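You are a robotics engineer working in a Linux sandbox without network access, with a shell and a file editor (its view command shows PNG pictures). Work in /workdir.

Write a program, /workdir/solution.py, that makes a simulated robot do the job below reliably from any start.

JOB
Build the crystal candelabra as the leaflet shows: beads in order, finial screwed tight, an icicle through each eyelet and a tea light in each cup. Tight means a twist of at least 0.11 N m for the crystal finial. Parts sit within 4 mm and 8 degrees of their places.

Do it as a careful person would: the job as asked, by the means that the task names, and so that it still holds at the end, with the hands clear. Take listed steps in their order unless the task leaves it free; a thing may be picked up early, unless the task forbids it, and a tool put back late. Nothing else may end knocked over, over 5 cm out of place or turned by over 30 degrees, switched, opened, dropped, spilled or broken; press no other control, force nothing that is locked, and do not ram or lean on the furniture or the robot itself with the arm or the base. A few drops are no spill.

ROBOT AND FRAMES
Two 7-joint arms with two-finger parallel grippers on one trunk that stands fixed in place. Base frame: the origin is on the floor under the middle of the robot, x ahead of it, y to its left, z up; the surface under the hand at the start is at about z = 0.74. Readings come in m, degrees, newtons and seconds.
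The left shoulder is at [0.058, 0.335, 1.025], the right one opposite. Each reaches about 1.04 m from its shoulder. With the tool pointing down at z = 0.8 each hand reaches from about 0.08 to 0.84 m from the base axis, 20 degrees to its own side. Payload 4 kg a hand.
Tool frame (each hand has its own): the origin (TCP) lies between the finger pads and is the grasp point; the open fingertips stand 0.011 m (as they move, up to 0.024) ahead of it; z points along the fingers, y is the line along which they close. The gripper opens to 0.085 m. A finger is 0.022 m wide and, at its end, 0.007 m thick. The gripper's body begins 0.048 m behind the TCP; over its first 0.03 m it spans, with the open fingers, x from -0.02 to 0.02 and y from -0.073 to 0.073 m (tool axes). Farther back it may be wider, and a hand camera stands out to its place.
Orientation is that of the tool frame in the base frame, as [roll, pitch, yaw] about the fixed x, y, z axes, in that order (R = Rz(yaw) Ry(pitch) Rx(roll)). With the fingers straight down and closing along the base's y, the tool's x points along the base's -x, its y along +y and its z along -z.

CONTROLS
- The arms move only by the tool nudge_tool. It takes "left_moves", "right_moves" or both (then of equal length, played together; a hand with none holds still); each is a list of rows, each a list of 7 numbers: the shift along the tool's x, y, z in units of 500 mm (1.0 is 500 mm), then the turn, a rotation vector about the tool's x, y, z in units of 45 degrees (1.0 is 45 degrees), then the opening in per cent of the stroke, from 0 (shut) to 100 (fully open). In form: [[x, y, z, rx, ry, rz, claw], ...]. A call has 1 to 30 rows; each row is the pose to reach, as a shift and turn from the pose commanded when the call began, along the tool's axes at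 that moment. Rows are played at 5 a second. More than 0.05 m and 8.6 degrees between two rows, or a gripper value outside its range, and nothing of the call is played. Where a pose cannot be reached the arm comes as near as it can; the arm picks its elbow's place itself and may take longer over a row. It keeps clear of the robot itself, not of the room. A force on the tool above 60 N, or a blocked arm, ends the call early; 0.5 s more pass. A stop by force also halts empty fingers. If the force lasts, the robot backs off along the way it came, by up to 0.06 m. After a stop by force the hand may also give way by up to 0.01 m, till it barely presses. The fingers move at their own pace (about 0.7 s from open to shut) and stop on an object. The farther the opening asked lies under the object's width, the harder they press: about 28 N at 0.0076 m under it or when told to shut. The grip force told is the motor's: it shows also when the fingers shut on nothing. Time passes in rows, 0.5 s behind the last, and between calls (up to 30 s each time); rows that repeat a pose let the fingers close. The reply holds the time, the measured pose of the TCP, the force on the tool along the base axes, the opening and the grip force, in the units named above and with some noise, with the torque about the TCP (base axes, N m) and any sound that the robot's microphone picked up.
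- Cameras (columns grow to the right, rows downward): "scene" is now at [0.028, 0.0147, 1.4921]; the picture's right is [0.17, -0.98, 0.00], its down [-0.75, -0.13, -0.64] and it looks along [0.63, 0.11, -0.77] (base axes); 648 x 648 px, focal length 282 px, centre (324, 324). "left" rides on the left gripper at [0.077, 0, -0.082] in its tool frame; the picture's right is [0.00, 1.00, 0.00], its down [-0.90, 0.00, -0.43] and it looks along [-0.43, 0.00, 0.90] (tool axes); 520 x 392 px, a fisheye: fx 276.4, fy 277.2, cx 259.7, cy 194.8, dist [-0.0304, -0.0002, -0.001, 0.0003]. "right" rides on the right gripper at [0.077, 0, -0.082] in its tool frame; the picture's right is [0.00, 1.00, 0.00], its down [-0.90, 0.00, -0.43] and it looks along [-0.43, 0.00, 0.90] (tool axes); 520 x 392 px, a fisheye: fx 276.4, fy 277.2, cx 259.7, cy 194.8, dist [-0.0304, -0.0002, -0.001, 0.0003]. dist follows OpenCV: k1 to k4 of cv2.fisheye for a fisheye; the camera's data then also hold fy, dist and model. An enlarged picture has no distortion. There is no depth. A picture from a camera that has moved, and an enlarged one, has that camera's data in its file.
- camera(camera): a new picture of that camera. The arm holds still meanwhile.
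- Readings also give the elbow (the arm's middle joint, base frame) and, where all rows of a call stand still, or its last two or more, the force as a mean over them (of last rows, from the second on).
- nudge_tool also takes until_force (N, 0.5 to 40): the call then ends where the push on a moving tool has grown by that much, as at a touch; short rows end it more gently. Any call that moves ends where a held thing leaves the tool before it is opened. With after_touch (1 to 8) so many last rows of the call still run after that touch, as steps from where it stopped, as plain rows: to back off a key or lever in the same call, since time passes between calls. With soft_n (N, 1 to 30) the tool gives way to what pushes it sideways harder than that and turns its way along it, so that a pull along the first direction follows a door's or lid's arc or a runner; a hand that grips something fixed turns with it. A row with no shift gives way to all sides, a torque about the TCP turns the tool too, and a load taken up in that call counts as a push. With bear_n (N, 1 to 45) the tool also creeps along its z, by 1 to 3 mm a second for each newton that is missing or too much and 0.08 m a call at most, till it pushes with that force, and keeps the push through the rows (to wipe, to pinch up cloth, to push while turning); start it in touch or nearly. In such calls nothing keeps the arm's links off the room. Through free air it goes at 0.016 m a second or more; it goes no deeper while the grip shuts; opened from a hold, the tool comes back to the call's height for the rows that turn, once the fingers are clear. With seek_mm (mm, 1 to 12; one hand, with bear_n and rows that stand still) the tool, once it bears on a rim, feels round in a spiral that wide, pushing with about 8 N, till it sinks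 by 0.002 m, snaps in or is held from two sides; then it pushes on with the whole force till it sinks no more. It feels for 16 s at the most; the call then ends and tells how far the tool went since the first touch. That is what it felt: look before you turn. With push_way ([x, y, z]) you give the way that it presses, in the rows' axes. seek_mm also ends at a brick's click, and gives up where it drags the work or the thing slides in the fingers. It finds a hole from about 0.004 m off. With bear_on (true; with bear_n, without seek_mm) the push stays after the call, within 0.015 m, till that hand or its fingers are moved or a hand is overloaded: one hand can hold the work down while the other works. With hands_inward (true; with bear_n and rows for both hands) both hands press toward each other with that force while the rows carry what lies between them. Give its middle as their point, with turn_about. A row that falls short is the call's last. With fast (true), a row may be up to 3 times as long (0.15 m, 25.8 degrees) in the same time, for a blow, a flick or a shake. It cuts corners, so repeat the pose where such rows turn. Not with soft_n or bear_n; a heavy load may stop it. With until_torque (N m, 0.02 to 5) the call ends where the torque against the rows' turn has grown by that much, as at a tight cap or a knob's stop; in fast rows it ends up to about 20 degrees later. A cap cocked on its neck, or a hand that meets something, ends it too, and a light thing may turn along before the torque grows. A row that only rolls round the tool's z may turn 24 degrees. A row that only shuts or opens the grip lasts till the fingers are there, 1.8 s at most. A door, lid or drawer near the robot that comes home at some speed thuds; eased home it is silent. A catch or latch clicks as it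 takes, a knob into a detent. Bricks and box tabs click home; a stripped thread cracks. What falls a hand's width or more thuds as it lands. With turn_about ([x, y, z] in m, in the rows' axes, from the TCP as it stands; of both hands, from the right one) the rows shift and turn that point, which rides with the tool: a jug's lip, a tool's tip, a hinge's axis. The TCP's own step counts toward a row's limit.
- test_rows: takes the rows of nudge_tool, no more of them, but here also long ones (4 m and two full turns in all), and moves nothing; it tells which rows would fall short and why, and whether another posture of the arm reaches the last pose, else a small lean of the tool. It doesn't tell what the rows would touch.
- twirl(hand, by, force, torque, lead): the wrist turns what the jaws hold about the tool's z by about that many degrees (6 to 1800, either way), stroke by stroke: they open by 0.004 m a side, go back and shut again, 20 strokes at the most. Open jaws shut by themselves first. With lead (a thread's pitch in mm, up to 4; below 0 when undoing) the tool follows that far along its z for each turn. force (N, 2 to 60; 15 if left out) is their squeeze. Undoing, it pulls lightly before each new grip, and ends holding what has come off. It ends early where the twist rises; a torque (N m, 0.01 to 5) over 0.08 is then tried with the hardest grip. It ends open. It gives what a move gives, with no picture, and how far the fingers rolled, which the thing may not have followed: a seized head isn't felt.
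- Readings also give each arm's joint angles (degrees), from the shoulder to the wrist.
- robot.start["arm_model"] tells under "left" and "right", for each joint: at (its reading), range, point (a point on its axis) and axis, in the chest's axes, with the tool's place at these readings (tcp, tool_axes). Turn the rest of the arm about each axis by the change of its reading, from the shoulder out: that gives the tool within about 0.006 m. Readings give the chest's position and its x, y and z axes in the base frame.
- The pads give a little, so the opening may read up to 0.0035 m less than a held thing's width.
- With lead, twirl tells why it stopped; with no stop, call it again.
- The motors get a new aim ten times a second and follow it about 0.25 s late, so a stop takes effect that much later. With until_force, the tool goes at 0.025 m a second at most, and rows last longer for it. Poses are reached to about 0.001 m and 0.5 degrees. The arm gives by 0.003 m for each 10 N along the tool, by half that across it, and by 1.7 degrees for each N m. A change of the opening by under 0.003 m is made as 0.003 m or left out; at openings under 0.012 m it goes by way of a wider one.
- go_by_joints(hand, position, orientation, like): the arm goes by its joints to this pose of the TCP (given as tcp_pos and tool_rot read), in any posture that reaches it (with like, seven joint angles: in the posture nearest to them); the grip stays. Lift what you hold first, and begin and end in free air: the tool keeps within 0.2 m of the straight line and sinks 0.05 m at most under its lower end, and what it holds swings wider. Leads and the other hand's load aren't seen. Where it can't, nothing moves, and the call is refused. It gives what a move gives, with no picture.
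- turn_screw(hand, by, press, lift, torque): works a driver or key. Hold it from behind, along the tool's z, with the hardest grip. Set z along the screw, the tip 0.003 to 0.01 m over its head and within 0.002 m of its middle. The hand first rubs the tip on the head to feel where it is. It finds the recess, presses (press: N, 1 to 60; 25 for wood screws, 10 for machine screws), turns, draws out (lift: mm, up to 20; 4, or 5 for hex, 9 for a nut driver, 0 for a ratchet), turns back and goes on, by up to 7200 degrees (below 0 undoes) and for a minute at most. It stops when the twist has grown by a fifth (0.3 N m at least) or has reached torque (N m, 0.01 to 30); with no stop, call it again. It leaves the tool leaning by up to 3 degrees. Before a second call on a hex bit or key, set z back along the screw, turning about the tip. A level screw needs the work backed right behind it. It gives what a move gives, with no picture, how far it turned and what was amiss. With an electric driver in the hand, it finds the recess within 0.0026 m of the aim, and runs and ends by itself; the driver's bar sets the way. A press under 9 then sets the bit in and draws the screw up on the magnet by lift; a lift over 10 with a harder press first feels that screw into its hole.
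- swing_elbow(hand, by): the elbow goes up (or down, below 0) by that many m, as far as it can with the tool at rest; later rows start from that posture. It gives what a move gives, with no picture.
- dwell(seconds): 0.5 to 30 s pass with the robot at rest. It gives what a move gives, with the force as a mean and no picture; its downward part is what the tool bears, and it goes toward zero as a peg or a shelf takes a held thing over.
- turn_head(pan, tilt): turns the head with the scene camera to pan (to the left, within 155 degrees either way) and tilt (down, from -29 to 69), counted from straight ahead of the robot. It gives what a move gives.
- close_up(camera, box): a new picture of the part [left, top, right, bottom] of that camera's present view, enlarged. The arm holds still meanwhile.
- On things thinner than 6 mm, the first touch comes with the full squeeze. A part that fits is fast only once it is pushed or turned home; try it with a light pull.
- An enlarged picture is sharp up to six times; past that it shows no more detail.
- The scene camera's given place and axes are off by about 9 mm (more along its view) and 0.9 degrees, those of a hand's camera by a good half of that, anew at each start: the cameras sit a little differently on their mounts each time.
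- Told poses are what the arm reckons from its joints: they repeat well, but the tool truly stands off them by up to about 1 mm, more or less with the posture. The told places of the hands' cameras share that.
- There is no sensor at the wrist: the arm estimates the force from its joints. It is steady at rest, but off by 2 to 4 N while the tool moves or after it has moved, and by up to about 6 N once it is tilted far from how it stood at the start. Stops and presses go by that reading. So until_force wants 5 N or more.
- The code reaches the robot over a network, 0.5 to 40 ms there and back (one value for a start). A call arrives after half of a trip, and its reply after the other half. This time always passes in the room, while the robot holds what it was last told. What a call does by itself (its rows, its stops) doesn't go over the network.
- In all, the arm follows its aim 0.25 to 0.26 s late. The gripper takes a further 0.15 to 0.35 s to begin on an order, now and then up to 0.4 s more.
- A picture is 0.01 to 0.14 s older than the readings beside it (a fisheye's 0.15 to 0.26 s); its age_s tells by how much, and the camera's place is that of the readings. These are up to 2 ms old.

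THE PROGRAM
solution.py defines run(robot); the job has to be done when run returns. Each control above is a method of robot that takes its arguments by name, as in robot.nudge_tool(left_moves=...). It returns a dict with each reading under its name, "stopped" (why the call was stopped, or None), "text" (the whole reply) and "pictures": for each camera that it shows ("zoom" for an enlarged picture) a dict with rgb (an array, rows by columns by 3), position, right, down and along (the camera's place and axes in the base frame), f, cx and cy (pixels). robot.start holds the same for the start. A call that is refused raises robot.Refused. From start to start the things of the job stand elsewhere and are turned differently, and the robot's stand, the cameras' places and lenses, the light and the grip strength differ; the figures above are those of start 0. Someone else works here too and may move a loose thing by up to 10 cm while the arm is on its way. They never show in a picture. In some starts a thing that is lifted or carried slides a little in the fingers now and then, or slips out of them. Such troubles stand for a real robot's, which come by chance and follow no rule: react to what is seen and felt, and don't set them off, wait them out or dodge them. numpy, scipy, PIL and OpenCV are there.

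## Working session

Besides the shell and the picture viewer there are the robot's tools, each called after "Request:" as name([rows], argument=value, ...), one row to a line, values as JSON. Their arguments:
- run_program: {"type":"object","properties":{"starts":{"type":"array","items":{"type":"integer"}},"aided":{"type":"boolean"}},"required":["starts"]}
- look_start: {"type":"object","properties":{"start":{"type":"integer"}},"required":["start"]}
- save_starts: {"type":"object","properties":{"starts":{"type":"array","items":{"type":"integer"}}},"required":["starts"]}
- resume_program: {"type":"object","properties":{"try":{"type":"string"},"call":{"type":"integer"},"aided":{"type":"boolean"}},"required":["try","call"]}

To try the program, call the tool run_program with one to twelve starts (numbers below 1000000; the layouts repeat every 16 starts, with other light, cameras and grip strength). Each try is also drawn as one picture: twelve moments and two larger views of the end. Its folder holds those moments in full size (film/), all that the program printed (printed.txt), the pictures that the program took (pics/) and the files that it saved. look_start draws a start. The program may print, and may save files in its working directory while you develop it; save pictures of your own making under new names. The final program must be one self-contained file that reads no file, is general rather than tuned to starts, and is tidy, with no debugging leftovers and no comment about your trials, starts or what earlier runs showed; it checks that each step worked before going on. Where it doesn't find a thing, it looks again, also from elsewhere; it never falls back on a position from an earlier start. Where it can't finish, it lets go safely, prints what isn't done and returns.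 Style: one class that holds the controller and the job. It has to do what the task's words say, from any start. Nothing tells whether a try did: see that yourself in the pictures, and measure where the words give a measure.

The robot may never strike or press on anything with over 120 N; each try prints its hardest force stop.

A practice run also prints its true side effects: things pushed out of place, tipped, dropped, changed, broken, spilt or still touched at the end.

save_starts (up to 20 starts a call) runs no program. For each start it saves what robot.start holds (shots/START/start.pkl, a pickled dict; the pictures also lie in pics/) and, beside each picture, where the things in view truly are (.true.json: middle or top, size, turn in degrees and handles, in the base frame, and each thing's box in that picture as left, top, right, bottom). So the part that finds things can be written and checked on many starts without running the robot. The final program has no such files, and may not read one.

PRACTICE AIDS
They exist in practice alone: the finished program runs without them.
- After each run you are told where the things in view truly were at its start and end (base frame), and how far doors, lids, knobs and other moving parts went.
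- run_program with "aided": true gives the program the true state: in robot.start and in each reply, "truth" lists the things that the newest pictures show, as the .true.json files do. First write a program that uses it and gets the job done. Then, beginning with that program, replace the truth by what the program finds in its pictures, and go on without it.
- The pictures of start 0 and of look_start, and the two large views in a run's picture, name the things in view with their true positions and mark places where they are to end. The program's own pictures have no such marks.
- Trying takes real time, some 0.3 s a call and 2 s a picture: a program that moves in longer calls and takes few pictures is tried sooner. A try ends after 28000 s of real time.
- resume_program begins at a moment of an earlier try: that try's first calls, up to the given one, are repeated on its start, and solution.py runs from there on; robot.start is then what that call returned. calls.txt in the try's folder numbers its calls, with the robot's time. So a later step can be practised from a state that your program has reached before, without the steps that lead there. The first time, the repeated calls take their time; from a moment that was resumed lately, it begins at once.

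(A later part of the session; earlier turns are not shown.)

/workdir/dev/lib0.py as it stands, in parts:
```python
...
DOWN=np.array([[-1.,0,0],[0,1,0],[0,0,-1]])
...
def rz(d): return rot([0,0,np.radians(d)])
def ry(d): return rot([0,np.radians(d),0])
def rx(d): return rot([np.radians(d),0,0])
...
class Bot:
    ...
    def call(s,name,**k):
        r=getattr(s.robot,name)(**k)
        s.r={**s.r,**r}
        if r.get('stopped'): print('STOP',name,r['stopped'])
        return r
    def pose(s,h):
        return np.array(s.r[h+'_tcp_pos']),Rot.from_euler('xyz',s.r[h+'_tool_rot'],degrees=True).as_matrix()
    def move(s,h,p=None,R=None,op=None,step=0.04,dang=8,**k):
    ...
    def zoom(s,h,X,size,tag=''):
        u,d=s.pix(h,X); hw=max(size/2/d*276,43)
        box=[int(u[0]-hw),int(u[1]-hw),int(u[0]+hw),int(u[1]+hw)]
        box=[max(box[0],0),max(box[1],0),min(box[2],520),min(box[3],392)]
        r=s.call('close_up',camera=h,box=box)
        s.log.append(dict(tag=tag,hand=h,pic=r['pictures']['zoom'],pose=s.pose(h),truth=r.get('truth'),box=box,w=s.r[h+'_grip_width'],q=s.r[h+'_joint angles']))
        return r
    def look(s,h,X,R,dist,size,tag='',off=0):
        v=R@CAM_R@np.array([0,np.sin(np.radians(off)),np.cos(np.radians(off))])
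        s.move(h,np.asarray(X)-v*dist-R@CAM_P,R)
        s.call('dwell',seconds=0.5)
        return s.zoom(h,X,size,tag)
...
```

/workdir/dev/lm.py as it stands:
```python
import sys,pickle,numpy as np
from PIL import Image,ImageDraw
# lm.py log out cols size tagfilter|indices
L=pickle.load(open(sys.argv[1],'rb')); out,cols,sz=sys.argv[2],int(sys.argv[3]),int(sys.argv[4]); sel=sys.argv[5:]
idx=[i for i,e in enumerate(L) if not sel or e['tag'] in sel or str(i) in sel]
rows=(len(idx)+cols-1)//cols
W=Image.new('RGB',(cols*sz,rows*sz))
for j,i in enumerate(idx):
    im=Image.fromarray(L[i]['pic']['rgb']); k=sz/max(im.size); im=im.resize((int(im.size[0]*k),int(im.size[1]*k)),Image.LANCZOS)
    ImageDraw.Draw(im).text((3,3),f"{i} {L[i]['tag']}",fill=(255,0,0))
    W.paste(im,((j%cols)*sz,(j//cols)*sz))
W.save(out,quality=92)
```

View /workdir/m.jpg

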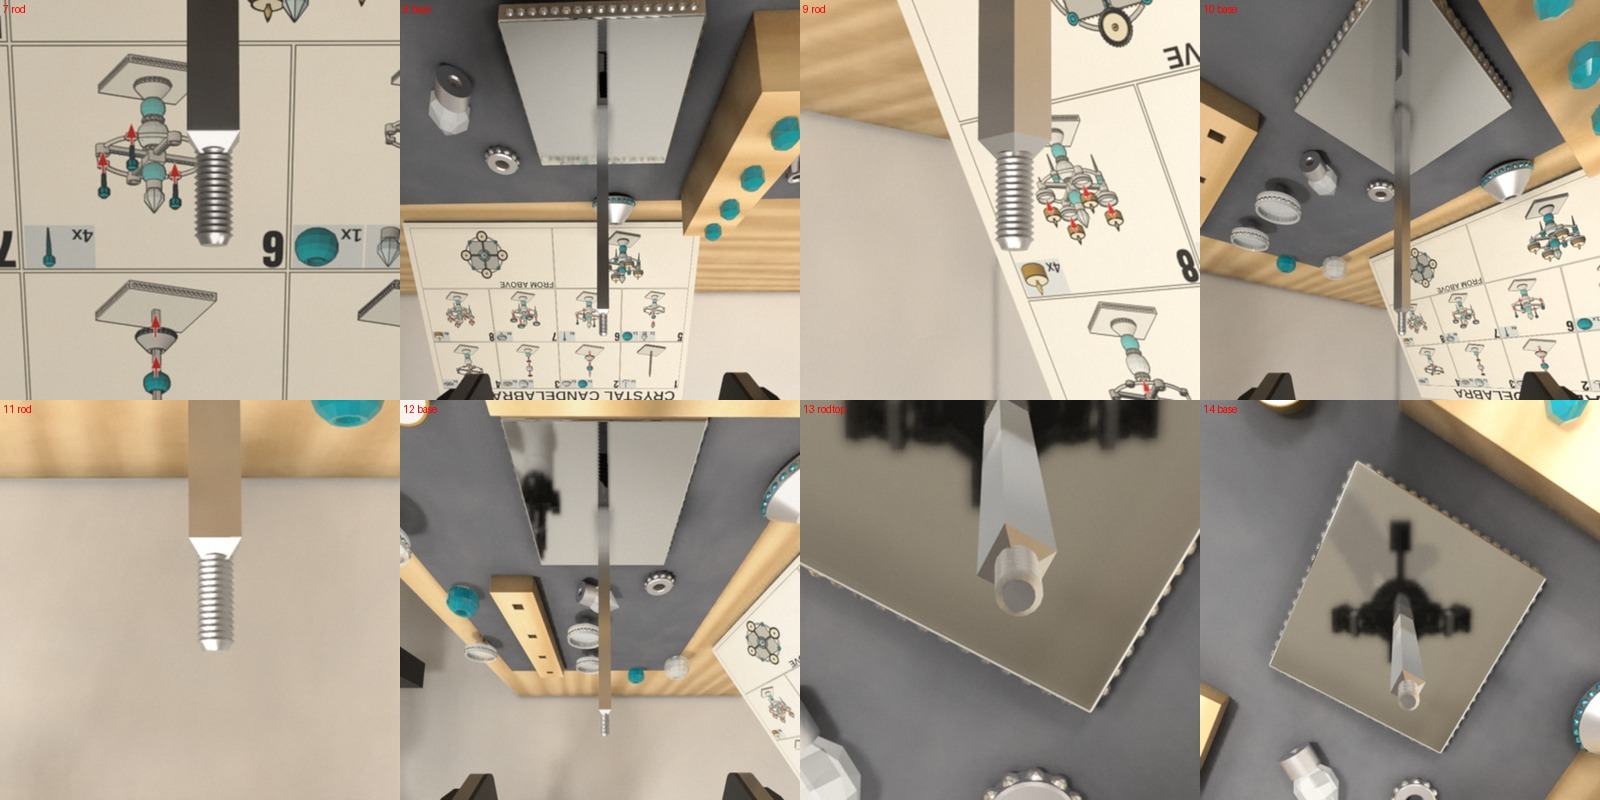

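View /workdir/m2.jpg

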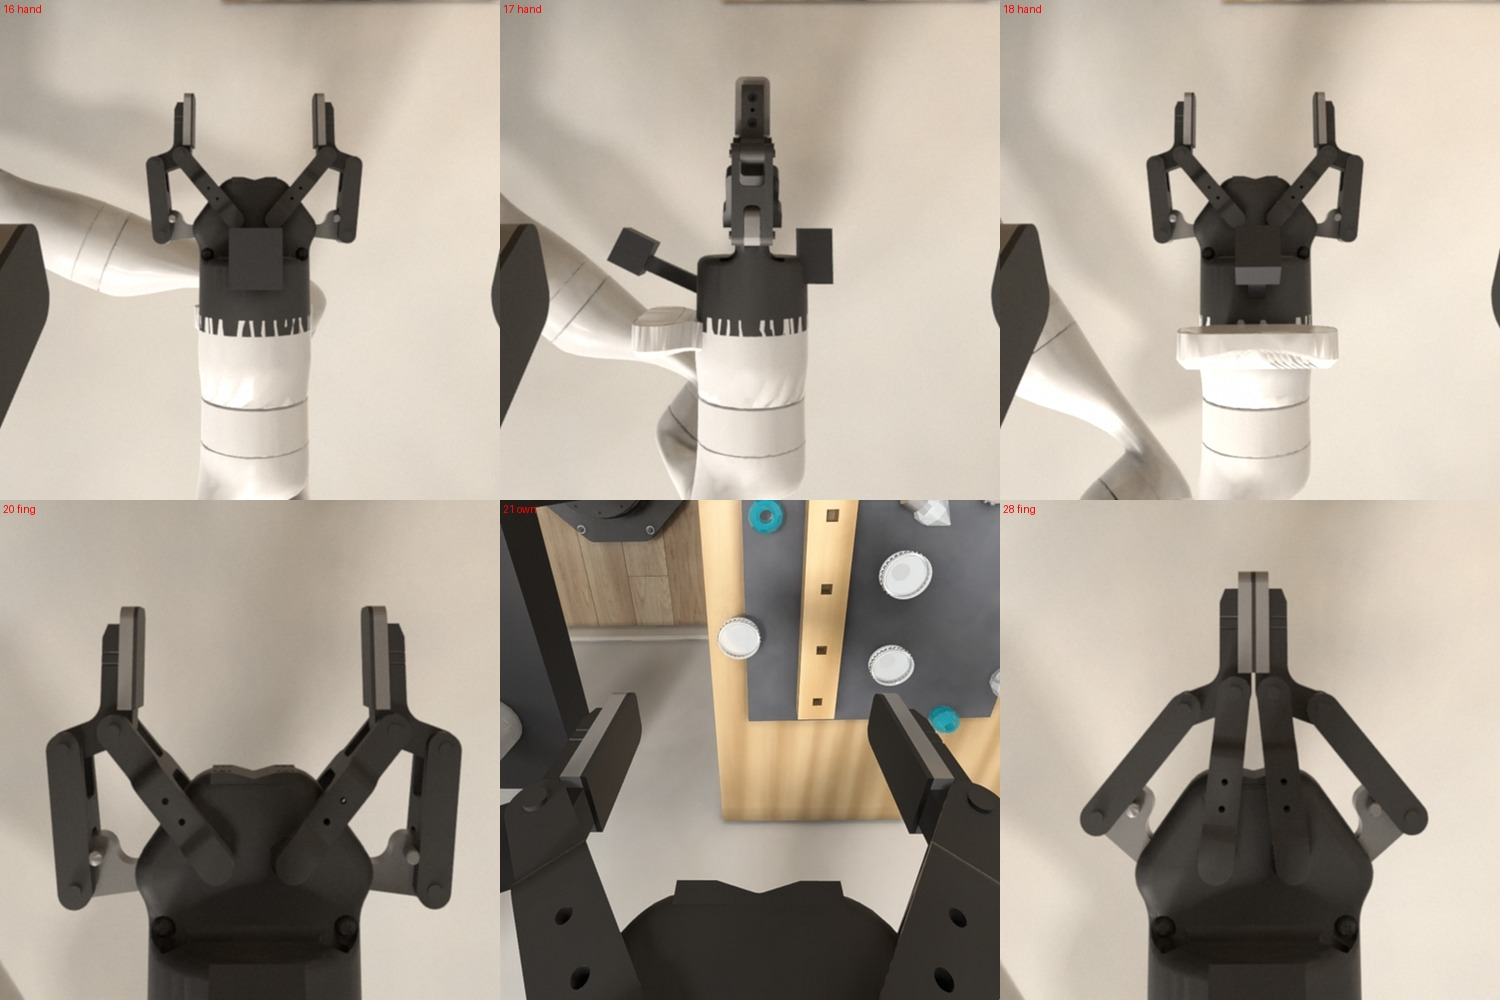

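```bash
cd /workdir; cat > dev/grid.py <<'E'
import numpy as np,cv2
def ortho(pic,O,ex,ey,xr,yr,res,grid=0.01,label=1):
    xs=np.arange(xr[0],xr[1],res); ys=np.arange(yr[1],yr[0],-res)
    X=O+xs[None,:,None]*ex+ys[:,None,None]*ey
    d=X-pic['position']; z=d@pic['along']
    u=pic['cx']+pic['f']*(d@pic['right'])/z-0.5; v=pic['cy']+pic['f']*(d@pic['down'])/z-0.5
    im=cv2.remap(pic['rgb'],u.astype('f4'),v.astype('f4'),cv2.INTER_CUBIC)
    o=im.copy()
    if grid:
        for g in np.arange(np.ceil(xr[0]/grid),xr[1]/grid):
            c=int(round((g*grid-xr[0])/res)); cv2.line(o,(c,0),(c,len(ys)),(255,0,0) if g==0 else (0,160,255),1)
            if g%label==0: cv2.putText(im,f'{g*grid*1000:.0f}',(c-6,10),0,0.33,(255,0,0))
        for g in np.arange(np.ceil(yr[0]/grid),yr[1]/grid):
            c=int(round((yr[1]-g*grid)/res)); cv2.line(o,(0,c),(len(xs),c),(255,0,0) if g==0 else (0,160,255),1)
            if g%label==0: cv2.putText(im,f'{g*grid*1000:.0f}',(0,c),0,0.33,(255,0,0))
    return cv2.addWeighted(im,0.7,o,0.3,0)
def save(f,im): cv2.imwrite(f,im[...,::-1],[cv2.IMWRITE_JPEG_QUALITY,93])
E
python3 - <<'E'
import sys; sys.path.insert(0,'dev')
from grid import *; import pickle
L=pickle.load(open('runs/004_start0/log.pkl','rb'))
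H=np.array([0.42,-0.1,1.0])
a=ortho(L[17]['pic'],H,np.array([-1.,0,0]),np.array([0,0,1.]),(-.11,.12),(-.03,.24),0.0004,label=2)
b=ortho(L[18]['pic'],H,np.array([-1.,0,0]),np.array([0,0,1.]),(-.11,.12),(-.03,.24),0.0004,label=2)
c=ortho(L[24]['pic'],H,np.array([-1.,0,0]),np.array([0,0,1.]),(-.08,.08),(-.03,.24),0.0004,label=2)
save('m.jpg',np.hstack([a,b,c]))
E
cat > solution.py <<'E'
import sys,os,time
sys.path.insert(0,'/workdir/dev')
from lib0 import *
def view_R(az,pitch):
    return rz(az)@ry(-pitch)@DOWN
def run(robot):
    b=Bot(robot); t=time.time()
    H=np.array([0.42,-0.1,1.0])
    def show(h,X,w,az,dz,tag,Hz=0):
        o='left' if h=='right' else 'right'
        X=np.array(X)
        b.move(h,[X[0],X[1],1.0],view_R(az,0),op=(w+0.016)/0.085*100)
        b.move(h,X+[0,0,dz+0.03]); b.move(h,X+[0,0,dz],step=0.01)
        b.zoom(h,X,0.08,tag)
        b.move(h,op=max(0,(w-0.005)/0.085*100)); b.call('dwell',seconds=0.5)
        print(tag,b.r[h+'_grip_width'],b.r[h+'_gripper_force'],b.pose(h)[0])
        b.move(h,[X[0],X[1],1.0])
        b.move(h,H,view_R(-90 if h=='right' else 90,0))
        b.call('dwell',seconds=1); print(b.r[h+'_force'])
        b.zoom(h,H+[0,0,-dz],0.07,tag)
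        b.zoom(o,H+[0,0,-dz],0.07,tag)
        b.move(h,H+[0,0,0.03],rx(25 if h=='right' else -25)@view_R(-90 if h=='right' else 90,0))
        b.zoom(o,H+[0,0,0.03-dz],0.08,tag)
        b.move(h,[X[0],X[1],1.0],view_R(az,0))
        b.move(h,X+[0,0,dz+0.03]); b.move(h,X+[0,0,dz+0.0005],step=0.01)
        b.move(h,op=(w+0.016)/0.085*100)
        b.move(h,[X[0],X[1],1.0])
    b.move('right',[0.45,-0.35,1.05],DOWN)
    b.look('left',H,view_R(-90,55),0.27,0.1,'x',off=9.5)
    show('right',[0.569,-0.111,0.765],0.045,-90,0.026,'cup')
    show('right',[0.432,-0.057,0.762],0.032,0,0.014,'bead')
    show('right',[0.729,-0.246,0.767],0.042,0,0.014,'ball')
    show('right',[0.649,-0.032,0.753],0.027,-90,0.019,'spacer')
    H[1]=0.1
    b.move('left',[0.45,0.35,1.05],DOWN,op=100)
    b.move('right',op=100)
    b.look('right',H,view_R(90,55),0.27,0.1,'x',off=9.5)
    show('left',[0.471,0.258,0.767],0.038,0,0.008,'light')
    show('left',[0.555,0.175,0.812],0.015,0,0.016,'icicle')
    b.save()
E
```

```text
(no output)
```

View /workdir/m.jpg

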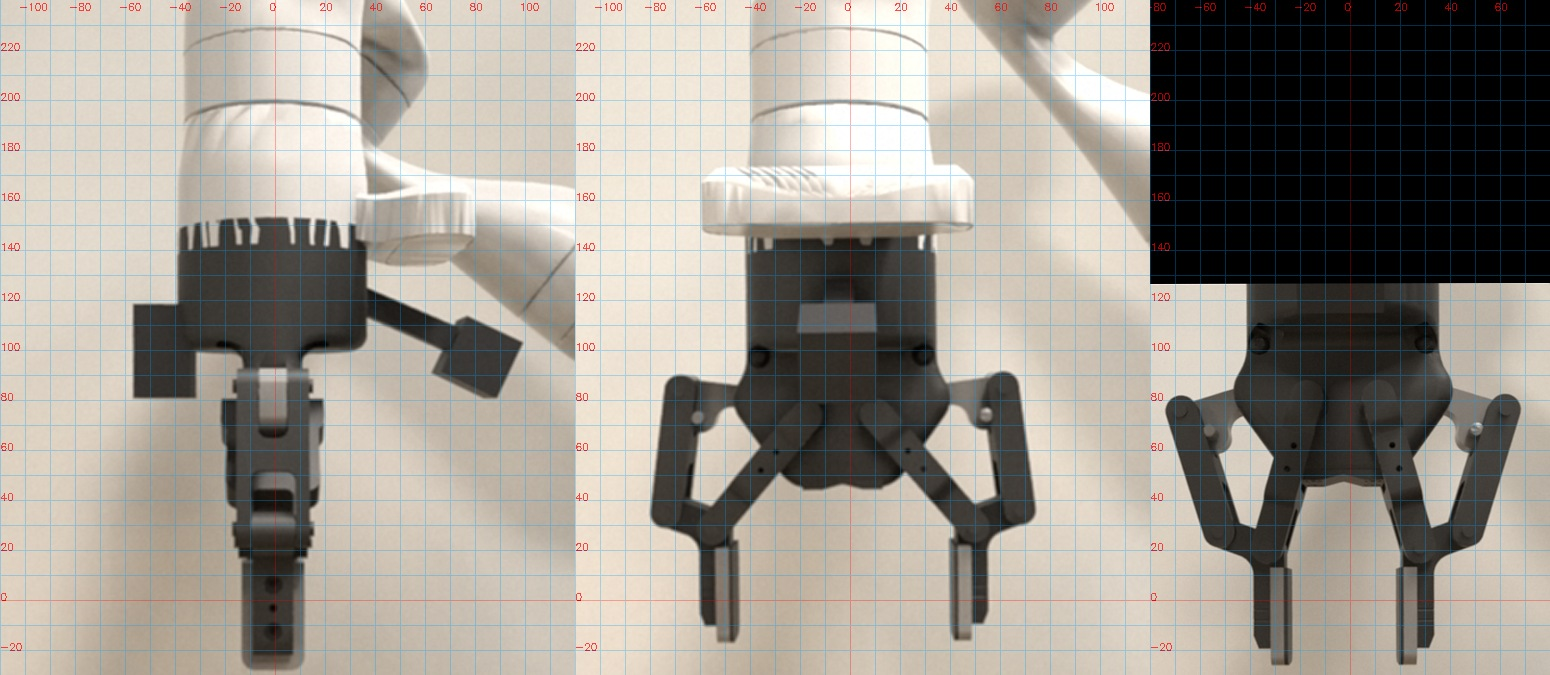

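Request:
run_program(starts=[0], aided=true)

```text
start 0: the program ran to its end; ended at 172 s after 117 calls; force stops 0; side effects: none; picture: runs/005_start0/film.png
truly, at the start (base frame, m): candelabra base middle [0.586, 0.063, 0.84], turned -88.0 degrees; silver stem foot middle [0.73, 0.079, 0.76], turned 65.0 degrees; teal crystal bead middle [0.432, -0.057, 0.762], turned -127.0 degrees; rhinestone spacer middle [0.649, -0.032, 0.753], turned 116.0 degrees; clear crystal ball middle [0.729, -0.246, 0.767], turned 61.0 degrees; rhinestone spacer middle [0.411, 0.073, 0.753], turned 153.0 degrees; candelabra crown middle [0.614, 0.319, 0.757], turned -88.0 degrees; teal crystal bead middle [0.665, -0.304, 0.762], turned -38.0 degrees; crystal peg cup middle [0.406, -0.186, 0.757], turned 114.0 degrees; gold tea light middle [0.383, 0.277, 0.764], turned -176.0 degrees; teal icicle middle [0.555, 0.175, 0.787], turned -88.0 degrees; crystal peg cup middle [0.575, -0.214, 0.765], turned 150.0 degrees; gold tea light middle [0.471, 0.258, 0.767], turned 94.0 degrees; teal icicle middle [0.597, 0.176, 0.787], turned -88.0 degrees; crystal peg cup middle [0.569, -0.111, 0.765], turned 148.0 degrees; gold tea light middle [0.433, 0.503, 0.759], turned 141.0 degrees
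truly, at the end (base frame, m): candelabra base middle [0.586, 0.063, 0.84], turned -88.0 degrees; silver stem foot middle [0.73, 0.079, 0.76], turned 65.0 degrees; teal crystal bead middle [0.433, -0.057, 0.762], turned -125.0 degrees; rhinestone spacer middle [0.649, -0.033, 0.753], turned 114.0 degrees; clear crystal ball middle [0.73, -0.245, 0.767], turned 59.0 degrees; rhinestone spacer middle [0.411, 0.073, 0.753], turned 153.0 degrees; candelabra crown middle [0.614, 0.319, 0.757], turned -88.0 degrees; teal crystal bead middle [0.665, -0.304, 0.762], turned -38.0 degrees; crystal peg cup middle [0.406, -0.186, 0.757], turned 114.0 degrees; gold tea light middle [0.383, 0.277, 0.764], turned -176.0 degrees; teal icicle middle [0.554, 0.175, 0.787], turned -89.0 degrees; crystal peg cup middle [0.575, -0.214, 0.765], turned 150.0 degrees; gold tea light middle [0.47, 0.259, 0.767], turned 95.0 degrees; teal icicle middle [0.597, 0.176, 0.787], turned -88.0 degrees; crystal peg cup middle [0.568, -0.11, 0.765], turned 149.0 degrees; gold tea light middle [0.433, 0.503, 0.759], turned 141.0 degrees
cup 0.0452 16.2 [ 0.5683 -0.1109  0.7908]
[-2.0, 0.5, 0.0]
bead 0.0325 16.5 [ 0.4323 -0.0571  0.7756]
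[0.0, 1.2, 0.4]
ball 0.0428 16.5 [ 0.728  -0.2448  0.7797]
[-0.7, 0.4, 0.2]
spacer 0.0276 16.4 [ 0.6486 -0.0317  0.7721]
[-0.3, -0.2, 0.4]
light 0.0372 11.0 [0.471  0.2575 0.7764]
[-0.9, 1.0, 0.9]
icicle 0.0148 15.7 [0.5549 0.1754 0.8284]
[-0.1, 0.6, -0.3]
```

```bash
cd /workdir; python3 - <<'E'
import sys; sys.path.insert(0,'dev')
from grid import *; import pickle
L=pickle.load(open('runs/005_start0/log.pkl','rb'))
ims=[]
for i,e in enumerate(L):
    if i in (3,7,11,15,20,24):
        right=i<17
        H=np.array([0.42,-0.1 if right else 0.1,1.0])
        ims.append(ortho(e['pic'],H,np.array([-1. if right else 1.,0,0]),np.array([0,0,1.]),(-.028,.028),(-.075,.012),0.00011,grid=0.005))
save('m.jpg',np.vstack([np.hstack(ims[:3]),np.hstack(ims[3:])]))
print([(i,e['tag'],e['hand']) for i,e in enumerate(L)])
E
python3 dev/lm.py runs/005_start0/log.pkl m2.jpg 4 400 2 4 6 8 10 12 14 16 19 21 23 25
```

```text
[(0, 'x', 'left'), (1, 'cup', 'right'), (2, 'cup', 'right'), (3, 'cup', 'left'), (4, 'cup', 'left'), (5, 'bead', 'right'), (6, 'bead', 'right'), (7, 'bead', 'left'), (8, 'bead', 'left'), (9, 'ball', 'right'), (10, 'ball', 'right'), (11, 'ball', 'left'), (12, 'ball', 'left'), (13, 'spacer', 'right'), (14, 'spacer', 'right'), (15, 'spacer', 'left'), (16, 'spacer', 'left'), (17, 'x', 'right'), (18, 'light', 'left'), (19, 'light', 'left'), (20, 'light', 'right'), (21, 'light', 'right'), (22, 'icicle', 'left'), (23, 'icicle', 'left'), (24, 'icicle', 'right'), (25, 'icicle', 'right')]
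```

View /workdir/m.jpg

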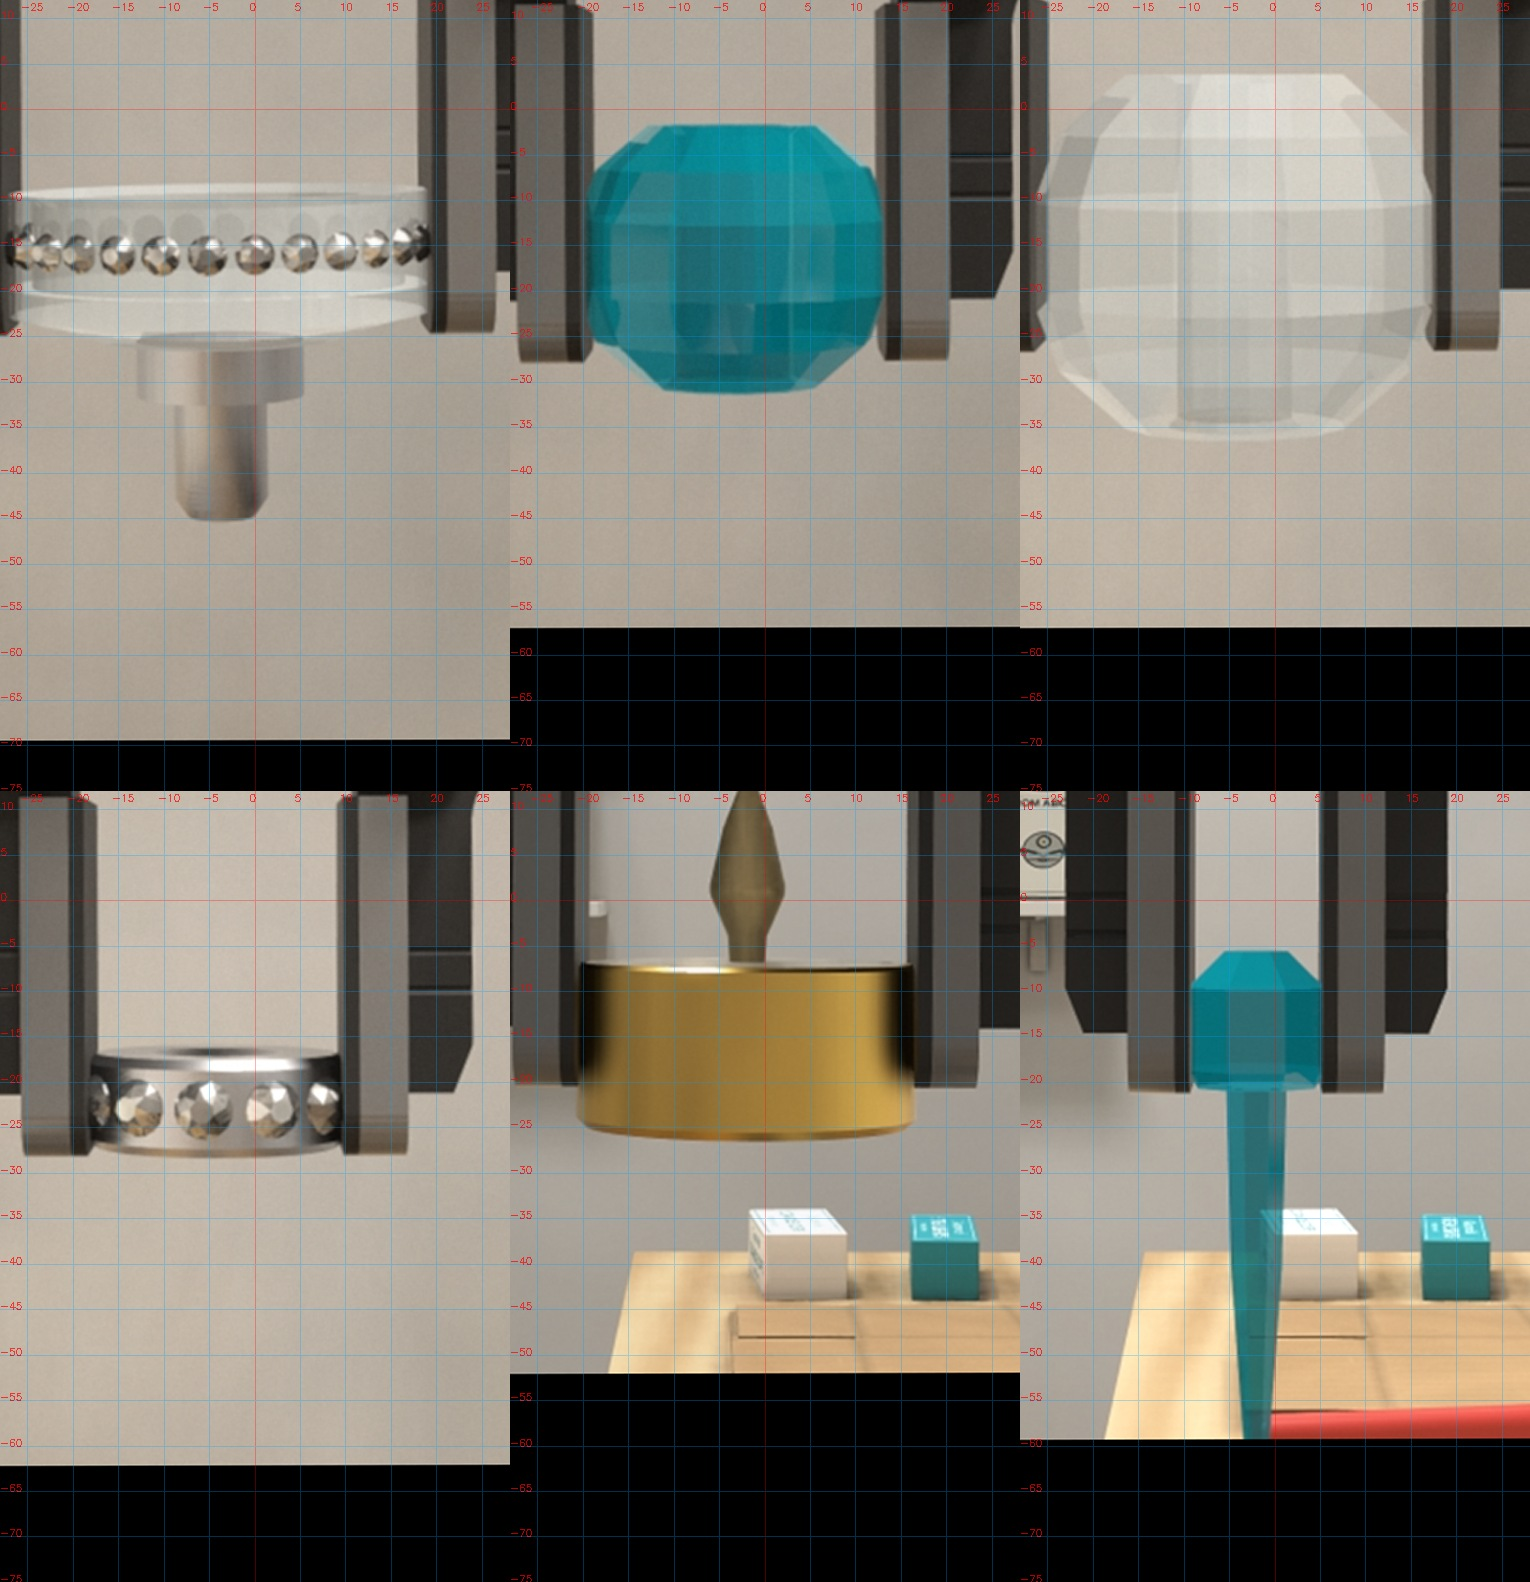

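View /workdir/m2.jpg

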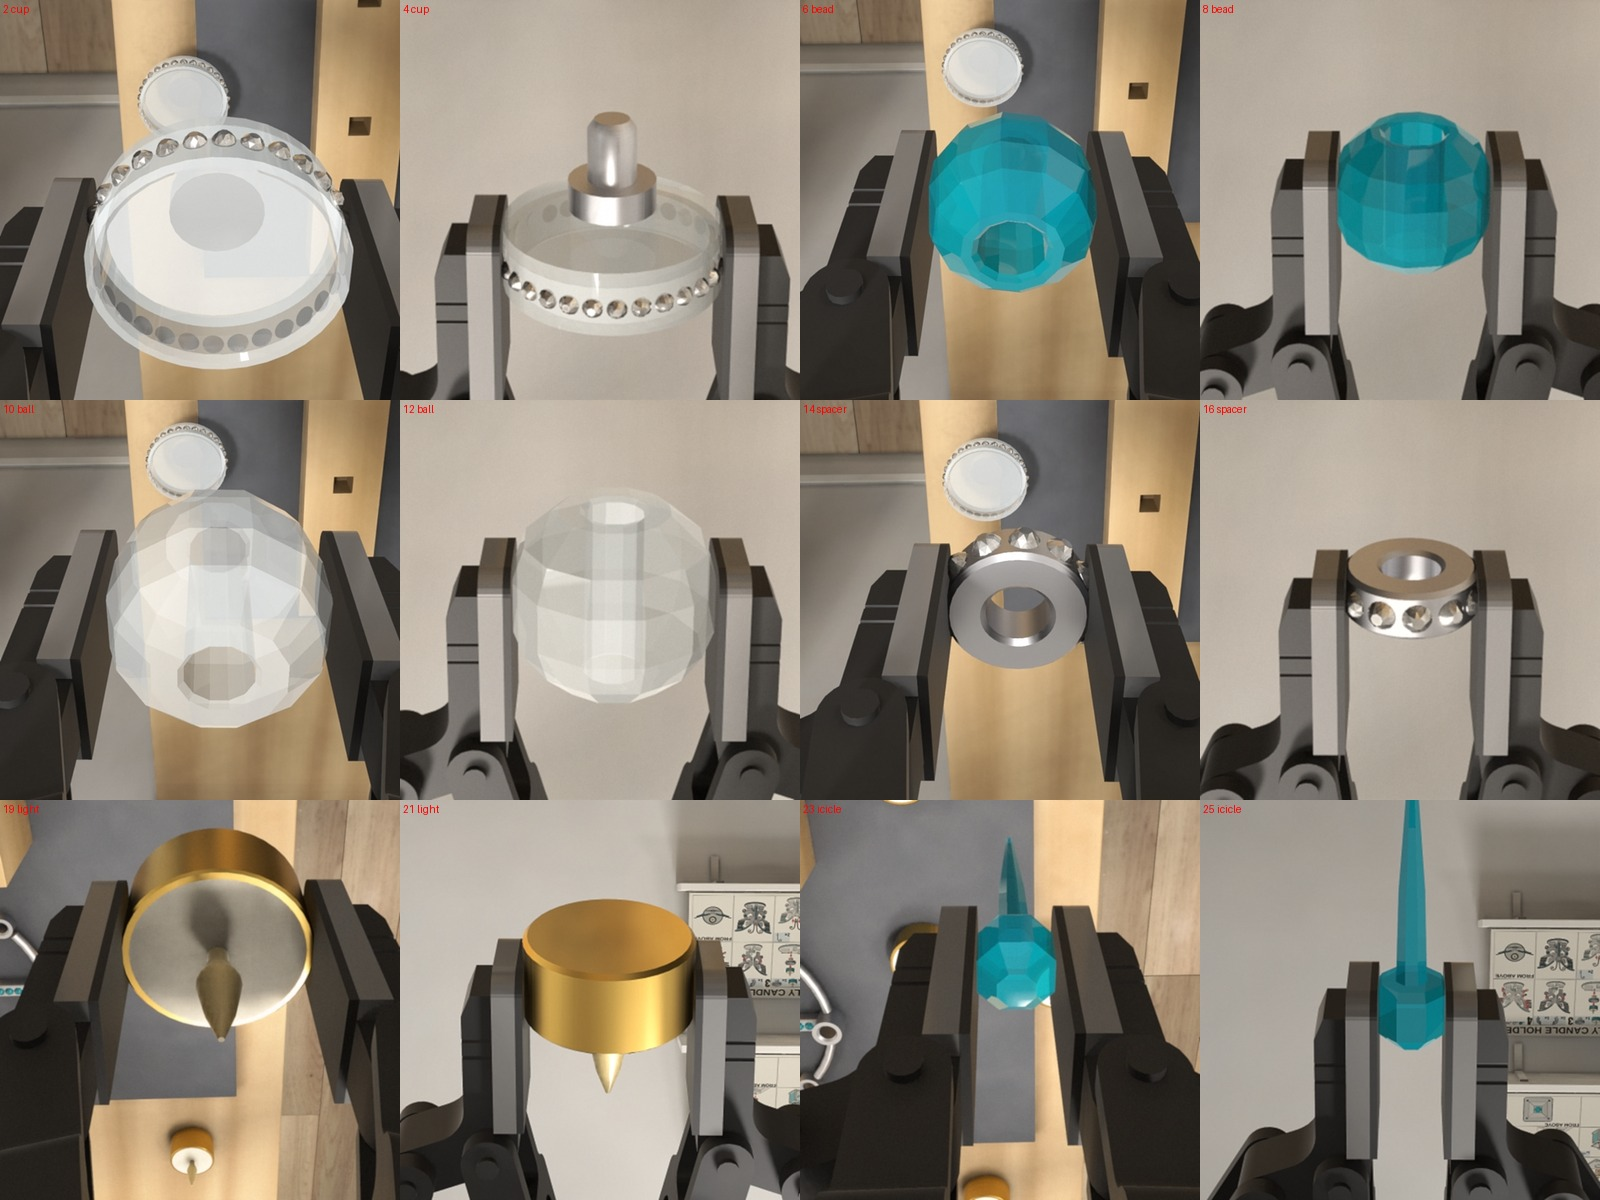

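```bash
cd /workdir; cat > solution.py <<'E'
import sys,os,time
sys.path.insert(0,'/workdir/dev')
from lib0 import *
def view_R(az,pitch):
    return rz(az)@ry(-pitch)@DOWN
def run(robot):
    b=Bot(robot); t=time.time()
    def shot(h,tag,box):
        r=b.call('close_up',camera=h,box=box)
        b.log.append(dict(tag=tag,hand=h,pic=r['pictures']['zoom'],pose=b.pose(h),box=box,q=b.r[h+'_joint angles'],elbow=b.r[h+'_elbow'],truth=r.get('truth')))
    b.move('left',[0.3,0.55,1.15],view_R(30,0))
    for h,s in (('right',-1),('left',1)):
        for az,pi,p in [(0,0,(0.46,0.2,1.05)),(0,0,(0.46,0.3,1.12)),(10,15,(0.46,0.1,1.05)),(10,-20,(0.52,0.2,1.05)),(90,0,(0.5,0.15,1.05)),(90,15,(0.5,0.15,1.05)),(170,0,(0.5,0.15,1.05)),(170,-15,(0.5,0.15,1.05)),(260,0,(0.5,0.2,1.05)),(130,0,(0.5,0.2,1.05))]:
            b.move(h,[p[0],s*p[1],p[2]],view_R(s*az,pi))
            b.call('dwell',seconds=0.5)
            r=b.call('camera',camera=h)
            b.log.append(dict(tag='fish',hand=h,pic=r['pictures'][h],pose=b.pose(h),q=b.r[h+'_joint angles'],elbow=b.r[h+'_elbow']))
            shot(h,'cal',[130,0,390,260])
        for p in [(0.42,0.12,1.1),(0.68,0.12,1.04),(0.68,0.4,1.04),(0.42,0.4,1.1)]:
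            b.move(h,[p[0],s*p[1],p[2]],view_R(s*15,-15))
            b.call('dwell',seconds=0.5)
            shot(h,'top',[135,20,385,270])
        b.move(h,[0.3,s*0.55,1.15],view_R(s*30,0))
    r=b.call('test_rows',left_moves=[[0,0,0,0,0,3,100],[-1.5,0,0,0,0,3,100]]); print(r['text'],r.keys())
    b.save()
    print(time.time()-t)
E
```

```text
(no output)
```

Request:
run_program(starts=[0,11])

```text
start 0: the program ran to its end; ended at 103 s after 108 calls; force stops 0; side effects: none; picture: runs/006_start0/film.png
truly, at the start (base frame, m): candelabra base middle [0.586, 0.063, 0.84], turned -88.0 degrees; silver stem foot middle [0.73, 0.079, 0.76], turned 65.0 degrees; teal crystal bead middle [0.432, -0.057, 0.762], turned -127.0 degrees; rhinestone spacer middle [0.649, -0.032, 0.753], turned 116.0 degrees; clear crystal ball middle [0.729, -0.246, 0.767], turned 61.0 degrees; rhinestone spacer middle [0.411, 0.073, 0.753], turned 153.0 degrees; candelabra crown middle [0.614, 0.319, 0.757], turned -88.0 degrees; teal crystal bead middle [0.665, -0.304, 0.762], turned -38.0 degrees; crystal peg cup middle [0.406, -0.186, 0.757], turned 114.0 degrees; gold tea light middle [0.383, 0.277, 0.764], turned -176.0 degrees; teal icicle middle [0.555, 0.175, 0.787], turned -88.0 degrees; crystal peg cup middle [0.575, -0.214, 0.765], turned 150.0 degrees; gold tea light middle [0.471, 0.258, 0.767], turned 94.0 degrees; teal icicle middle [0.597, 0.176, 0.787], turned -88.0 degrees; crystal peg cup middle [0.569, -0.111, 0.765], turned 148.0 degrees; gold tea light middle [0.433, 0.503, 0.759], turned 141.0 degrees
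truly, at the end (base frame, m): candelabra base middle [0.586, 0.063, 0.84], turned -88.0 degrees; silver stem foot middle [0.73, 0.079, 0.76], turned 65.0 degrees; teal crystal bead middle [0.432, -0.057, 0.762], turned -127.0 degrees; rhinestone spacer middle [0.649, -0.032, 0.753], turned 116.0 degrees; clear crystal ball middle [0.729, -0.246, 0.767], turned 61.0 degrees; rhinestone spacer middle [0.411, 0.073, 0.753], turned 153.0 degrees; candelabra crown middle [0.614, 0.319, 0.757], turned -88.0 degrees; teal crystal bead middle [0.665, -0.304, 0.762], turned -38.0 degrees; crystal peg cup middle [0.406, -0.186, 0.757], turned 114.0 degrees; gold tea light middle [0.383, 0.277, 0.764], turned -176.0 degrees; teal icicle middle [0.555, 0.175, 0.787], turned -88.0 degrees; crystal peg cup middle [0.575, -0.214, 0.765], turned 150.0 degrees; gold tea light middle [0.471, 0.258, 0.767], turned 94.0 degrees; teal icicle middle [0.597, 0.176, 0.787], turned -88.0 degrees; crystal peg cup middle [0.569, -0.111, 0.765], turned 148.0 degrees; gold tea light middle [0.433, 0.503, 0.759], turned 141.0 degrees
move err right 0.08304342237648929 [ 0.68 -0.12  1.04] time_s: 42.2
left_tcp_pos: [0.3, 0.5495, 1.1506]
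left_tool_rot: [180.0, 0.0, -150.0]
left_force: [-0.9, -0.3, -1.0]
left_torque: [0.04, -0.21, -0.02]
left_grip_width: 0.0851
left_gripper_force: 0.0
le
move err right 0.1946380743842273 [ 0.68 -0.4   1.04] time_s: 44.4
left_tcp_pos: [0.3001, 0.5494, 1.1506]
left_tool_rot: [180.0, -0.1, -150.0]
left_force: [-1.4, 0.0, -0.3]
left_torque: [-0.02, -0.29, -0.07]
left_grip_width: 0.0851
left_gripper_force: 0.
STOP nudge_tool stopped in row 5 (right hand): the arm was blocked; the commanded pose is now the measured one
move err right 0.09883086562405495 [ 0.3  -0.55  1.15] time_s: 51.4
left_tcp_pos: [0.3001, 0.5495, 1.1505]
left_tool_rot: [180.0, -0.1, -150.0]
left_force: [0.5, 0.6, 0.3]
left_torque: [-0.04, 0.1, -0.08]
left_grip_width: 0.0851
left_gripper_force: 0.1
le
move err left 0.08939765097585066 [0.68 0.12 1.04] time_s: 93.0
left_tcp_pos: [0.5928, 0.1201, 1.0597]
left_tool_rot: [-179.8, -15.0, -165.3]
left_force: [-0.6, 0.6, 0.6]
left_torque: [-0.06, -0.13, 0.03]
left_grip_width: 0.0851
left_gripper_force: 0.
move err left 0.18372797827222723 [0.68 0.4  1.04] time_s: 95.8
left_tcp_pos: [0.6256, 0.225, 1.0531]
left_tool_rot: [-179.6, -14.2, -164.8]
left_force: [-0.3, -0.3, 0.6]
left_torque: [0.14, -0.1, -0.23]
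left_grip_width: 0.0851
left_gripper_force: 0.0
left hand would fall short: row 1, 2 (row 1: joint 6, 7 at its end (1 is at the shoulder); short by 0.001 m and 91.0 degrees; no clear posture reaches the last pose from here) dict_keys(['stopped', 'text', 'left hand would fall short', 'pictures'])
72.80566740036011

start 11: the program ran to its end; ended at 99 s after 108 calls; force stops 0; side effects: none; picture: runs/006_start11/film.png
truly, at the start (base frame, m): candelabra base middle [0.465, 0.04, 0.84], turned -93.0 degrees; silver stem foot middle [0.564, 0.001, 0.761], turned 89.0 degrees; teal crystal bead middle [0.424, -0.129, 0.762], turned 170.0 degrees; rhinestone spacer middle [0.617, 0.058, 0.749], turned -17.0 degrees; clear crystal ball middle [0.552, -0.212, 0.767], turned -156.0 degrees; rhinestone spacer middle [0.468, -0.266, 0.753], turned -80.0 degrees; candelabra crown middle [0.512, 0.293, 0.757], turned -93.0 degrees; teal crystal bead middle [0.295, 0.009, 0.762], turned -18.0 degrees; crystal peg cup middle [0.316, -0.331, 0.759], turned 14.0 degrees; gold tea light middle [0.298, 0.139, 0.767], turned 1.0 degrees; teal icicle middle [0.443, 0.154, 0.787], turned -93.0 degrees; crystal peg cup middle [0.359, 0.081, 0.765], turned 167.0 degrees; gold tea light middle [0.348, 0.248, 0.767], turned -11.0 degrees; teal icicle middle [0.485, 0.152, 0.787], turned -93.0 degrees; crystal peg cup middle [0.316, -0.14, 0.762], turned -83.0 degrees; gold tea light middle [0.283, 0.271, 0.764], turned -169.0 degrees
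truly, at the end (base frame, m): candelabra base middle [0.465, 0.04, 0.84], turned -93.0 degrees; silver stem foot middle [0.564, 0.001, 0.761], turned 89.0 degrees; teal crystal bead middle [0.424, -0.129, 0.762], turned 170.0 degrees; rhinestone spacer middle [0.617, 0.058, 0.749], turned -17.0 degrees; clear crystal ball middle [0.552, -0.212, 0.767], turned -156.0 degrees; rhinestone spacer middle [0.468, -0.266, 0.753], turned -80.0 degrees; candelabra crown middle [0.512, 0.293, 0.757], turned -93.0 degrees; teal crystal bead middle [0.295, 0.009, 0.762], turned -18.0 degrees; crystal peg cup middle [0.316, -0.331, 0.759], turned 14.0 degrees; gold tea light middle [0.298, 0.139, 0.767], turned 1.0 degrees; teal icicle middle [0.443, 0.154, 0.787], turned -93.0 degrees; crystal peg cup middle [0.359, 0.081, 0.765], turned 167.0 degrees; gold tea light middle [0.348, 0.248, 0.767], turned -11.0 degrees; teal icicle middle [0.485, 0.152, 0.787], turned -93.0 degrees; crystal peg cup middle [0.316, -0.14, 0.762], turned -83.0 degrees; gold tea light middle [0.283, 0.271, 0.764], turned -169.0 degrees
1]
left_grip_width: 0.0853
left_gripper_force: 0.0
l
move err right 0.052753293736031326 [ 0.5  -0.15  1.05] time_s: 16.9
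left_tcp_pos: [0.2998, 0.55, 1.1506]
left_tool_rot: [179.8, -0.2, -150.3]
left_force: [0.1, -0.4, 0.7]
left_torque: [-0.01, 0.27, 0.03]
left_grip_width: 0.0853
left_gripper_force: 0.0
lef
move err right 0.052597528459044564 [ 0.5  -0.15  1.05] time_s: 18.7
left_tcp_pos: [0.2998, 0.55, 1.1506]
left_tool_rot: [179.8, -0.2, -150.3]
left_force: [0.1, -0.3, 0.6]
left_torque: [-0.02, 0.27, 0.02]
left_grip_width: 0.0853
left_gripper_force: 0.1
lef
move err right 0.052653110069586596 [ 0.5  -0.15  1.05] time_s: 20.5
left_tcp_pos: [0.2998, 0.55, 1.1506]
left_tool_rot: [179.8, -0.2, -150.3]
left_force: [0.2, -0.2, 0.8]
left_torque: [-0.03, 0.28, 0.02]
left_grip_width: 0.0853
left_gripper_force: 0.1
lef
move err right 0.08400869002668719 [ 0.68 -0.12  1.04] time_s: 38.2
left_tcp_pos: [0.2998, 0.55, 1.1506]
left_tool_rot: [179.8, -0.2, -150.3]
left_force: [0.9, 0.6, 1.1]
left_torque: [-0.16, 0.31, 0.04]
left_grip_width: 0.0853
left_gripper_force: 0.0
left
move err right 0.18241419900873948 [ 0.68 -0.4   1.04] time_s: 40.7
left_tcp_pos: [0.2999, 0.5499, 1.1506]
left_tool_rot: [179.8, -0.2, -150.3]
left_force: [1.0, 0.3, 0.8]
left_torque: [-0.07, 0.28, -0.02]
left_grip_width: 0.0853
left_gripper_force: 0.0
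l
STOP nudge_tool stopped in row 5 (right hand): the arm was blocked (hand on something outside); the commanded pose is now the measured one
move err right 0.07017727552420377 [ 0.3  -0.55  1.15] time_s: 48.0
left_tcp_pos: [0.3001, 0.55, 1.1504]
left_tool_rot: [179.8, -0.2, -150.3]
left_force: [-0.6, -0.1, 0.8]
left_torque: [-0.02, 0.03, -0.03]
left_grip_width: 0.0853
left_gripper_force: 0.1
l
move err left 0.08380077565273496 [0.68 0.12 1.04] time_s: 88.9
left_tcp_pos: [0.5982, 0.1203, 1.0582]
left_tool_rot: [-179.6, -14.7, -165.0]
left_force: [0.5, -1.0, 1.7]
left_torque: [-0.04, -0.04, 0.05]
left_grip_width: 0.0853
left_gripper_force: 0.
move err left 0.1953089091669912 [0.68 0.4  1.04] time_s: 91.8
left_tcp_pos: [0.6243, 0.2132, 1.0522]
left_tool_rot: [-179.4, -14.2, -165.1]
left_force: [-0.7, -0.1, 0.8]
left_torque: [-0.13, -0.07, -0.03]
left_grip_width: 0.0853
left_gripper_force: 
left hand would fall short: row 1, 2 (row 1: joint 6, 7 at its end (1 is at the shoulder); short by 0.001 m and 91.0 degrees; no clear posture reaches the last pose from here) dict_keys(['stopped', 'text', 'left hand would fall short', 'pictures'])
73.1837887763977
```

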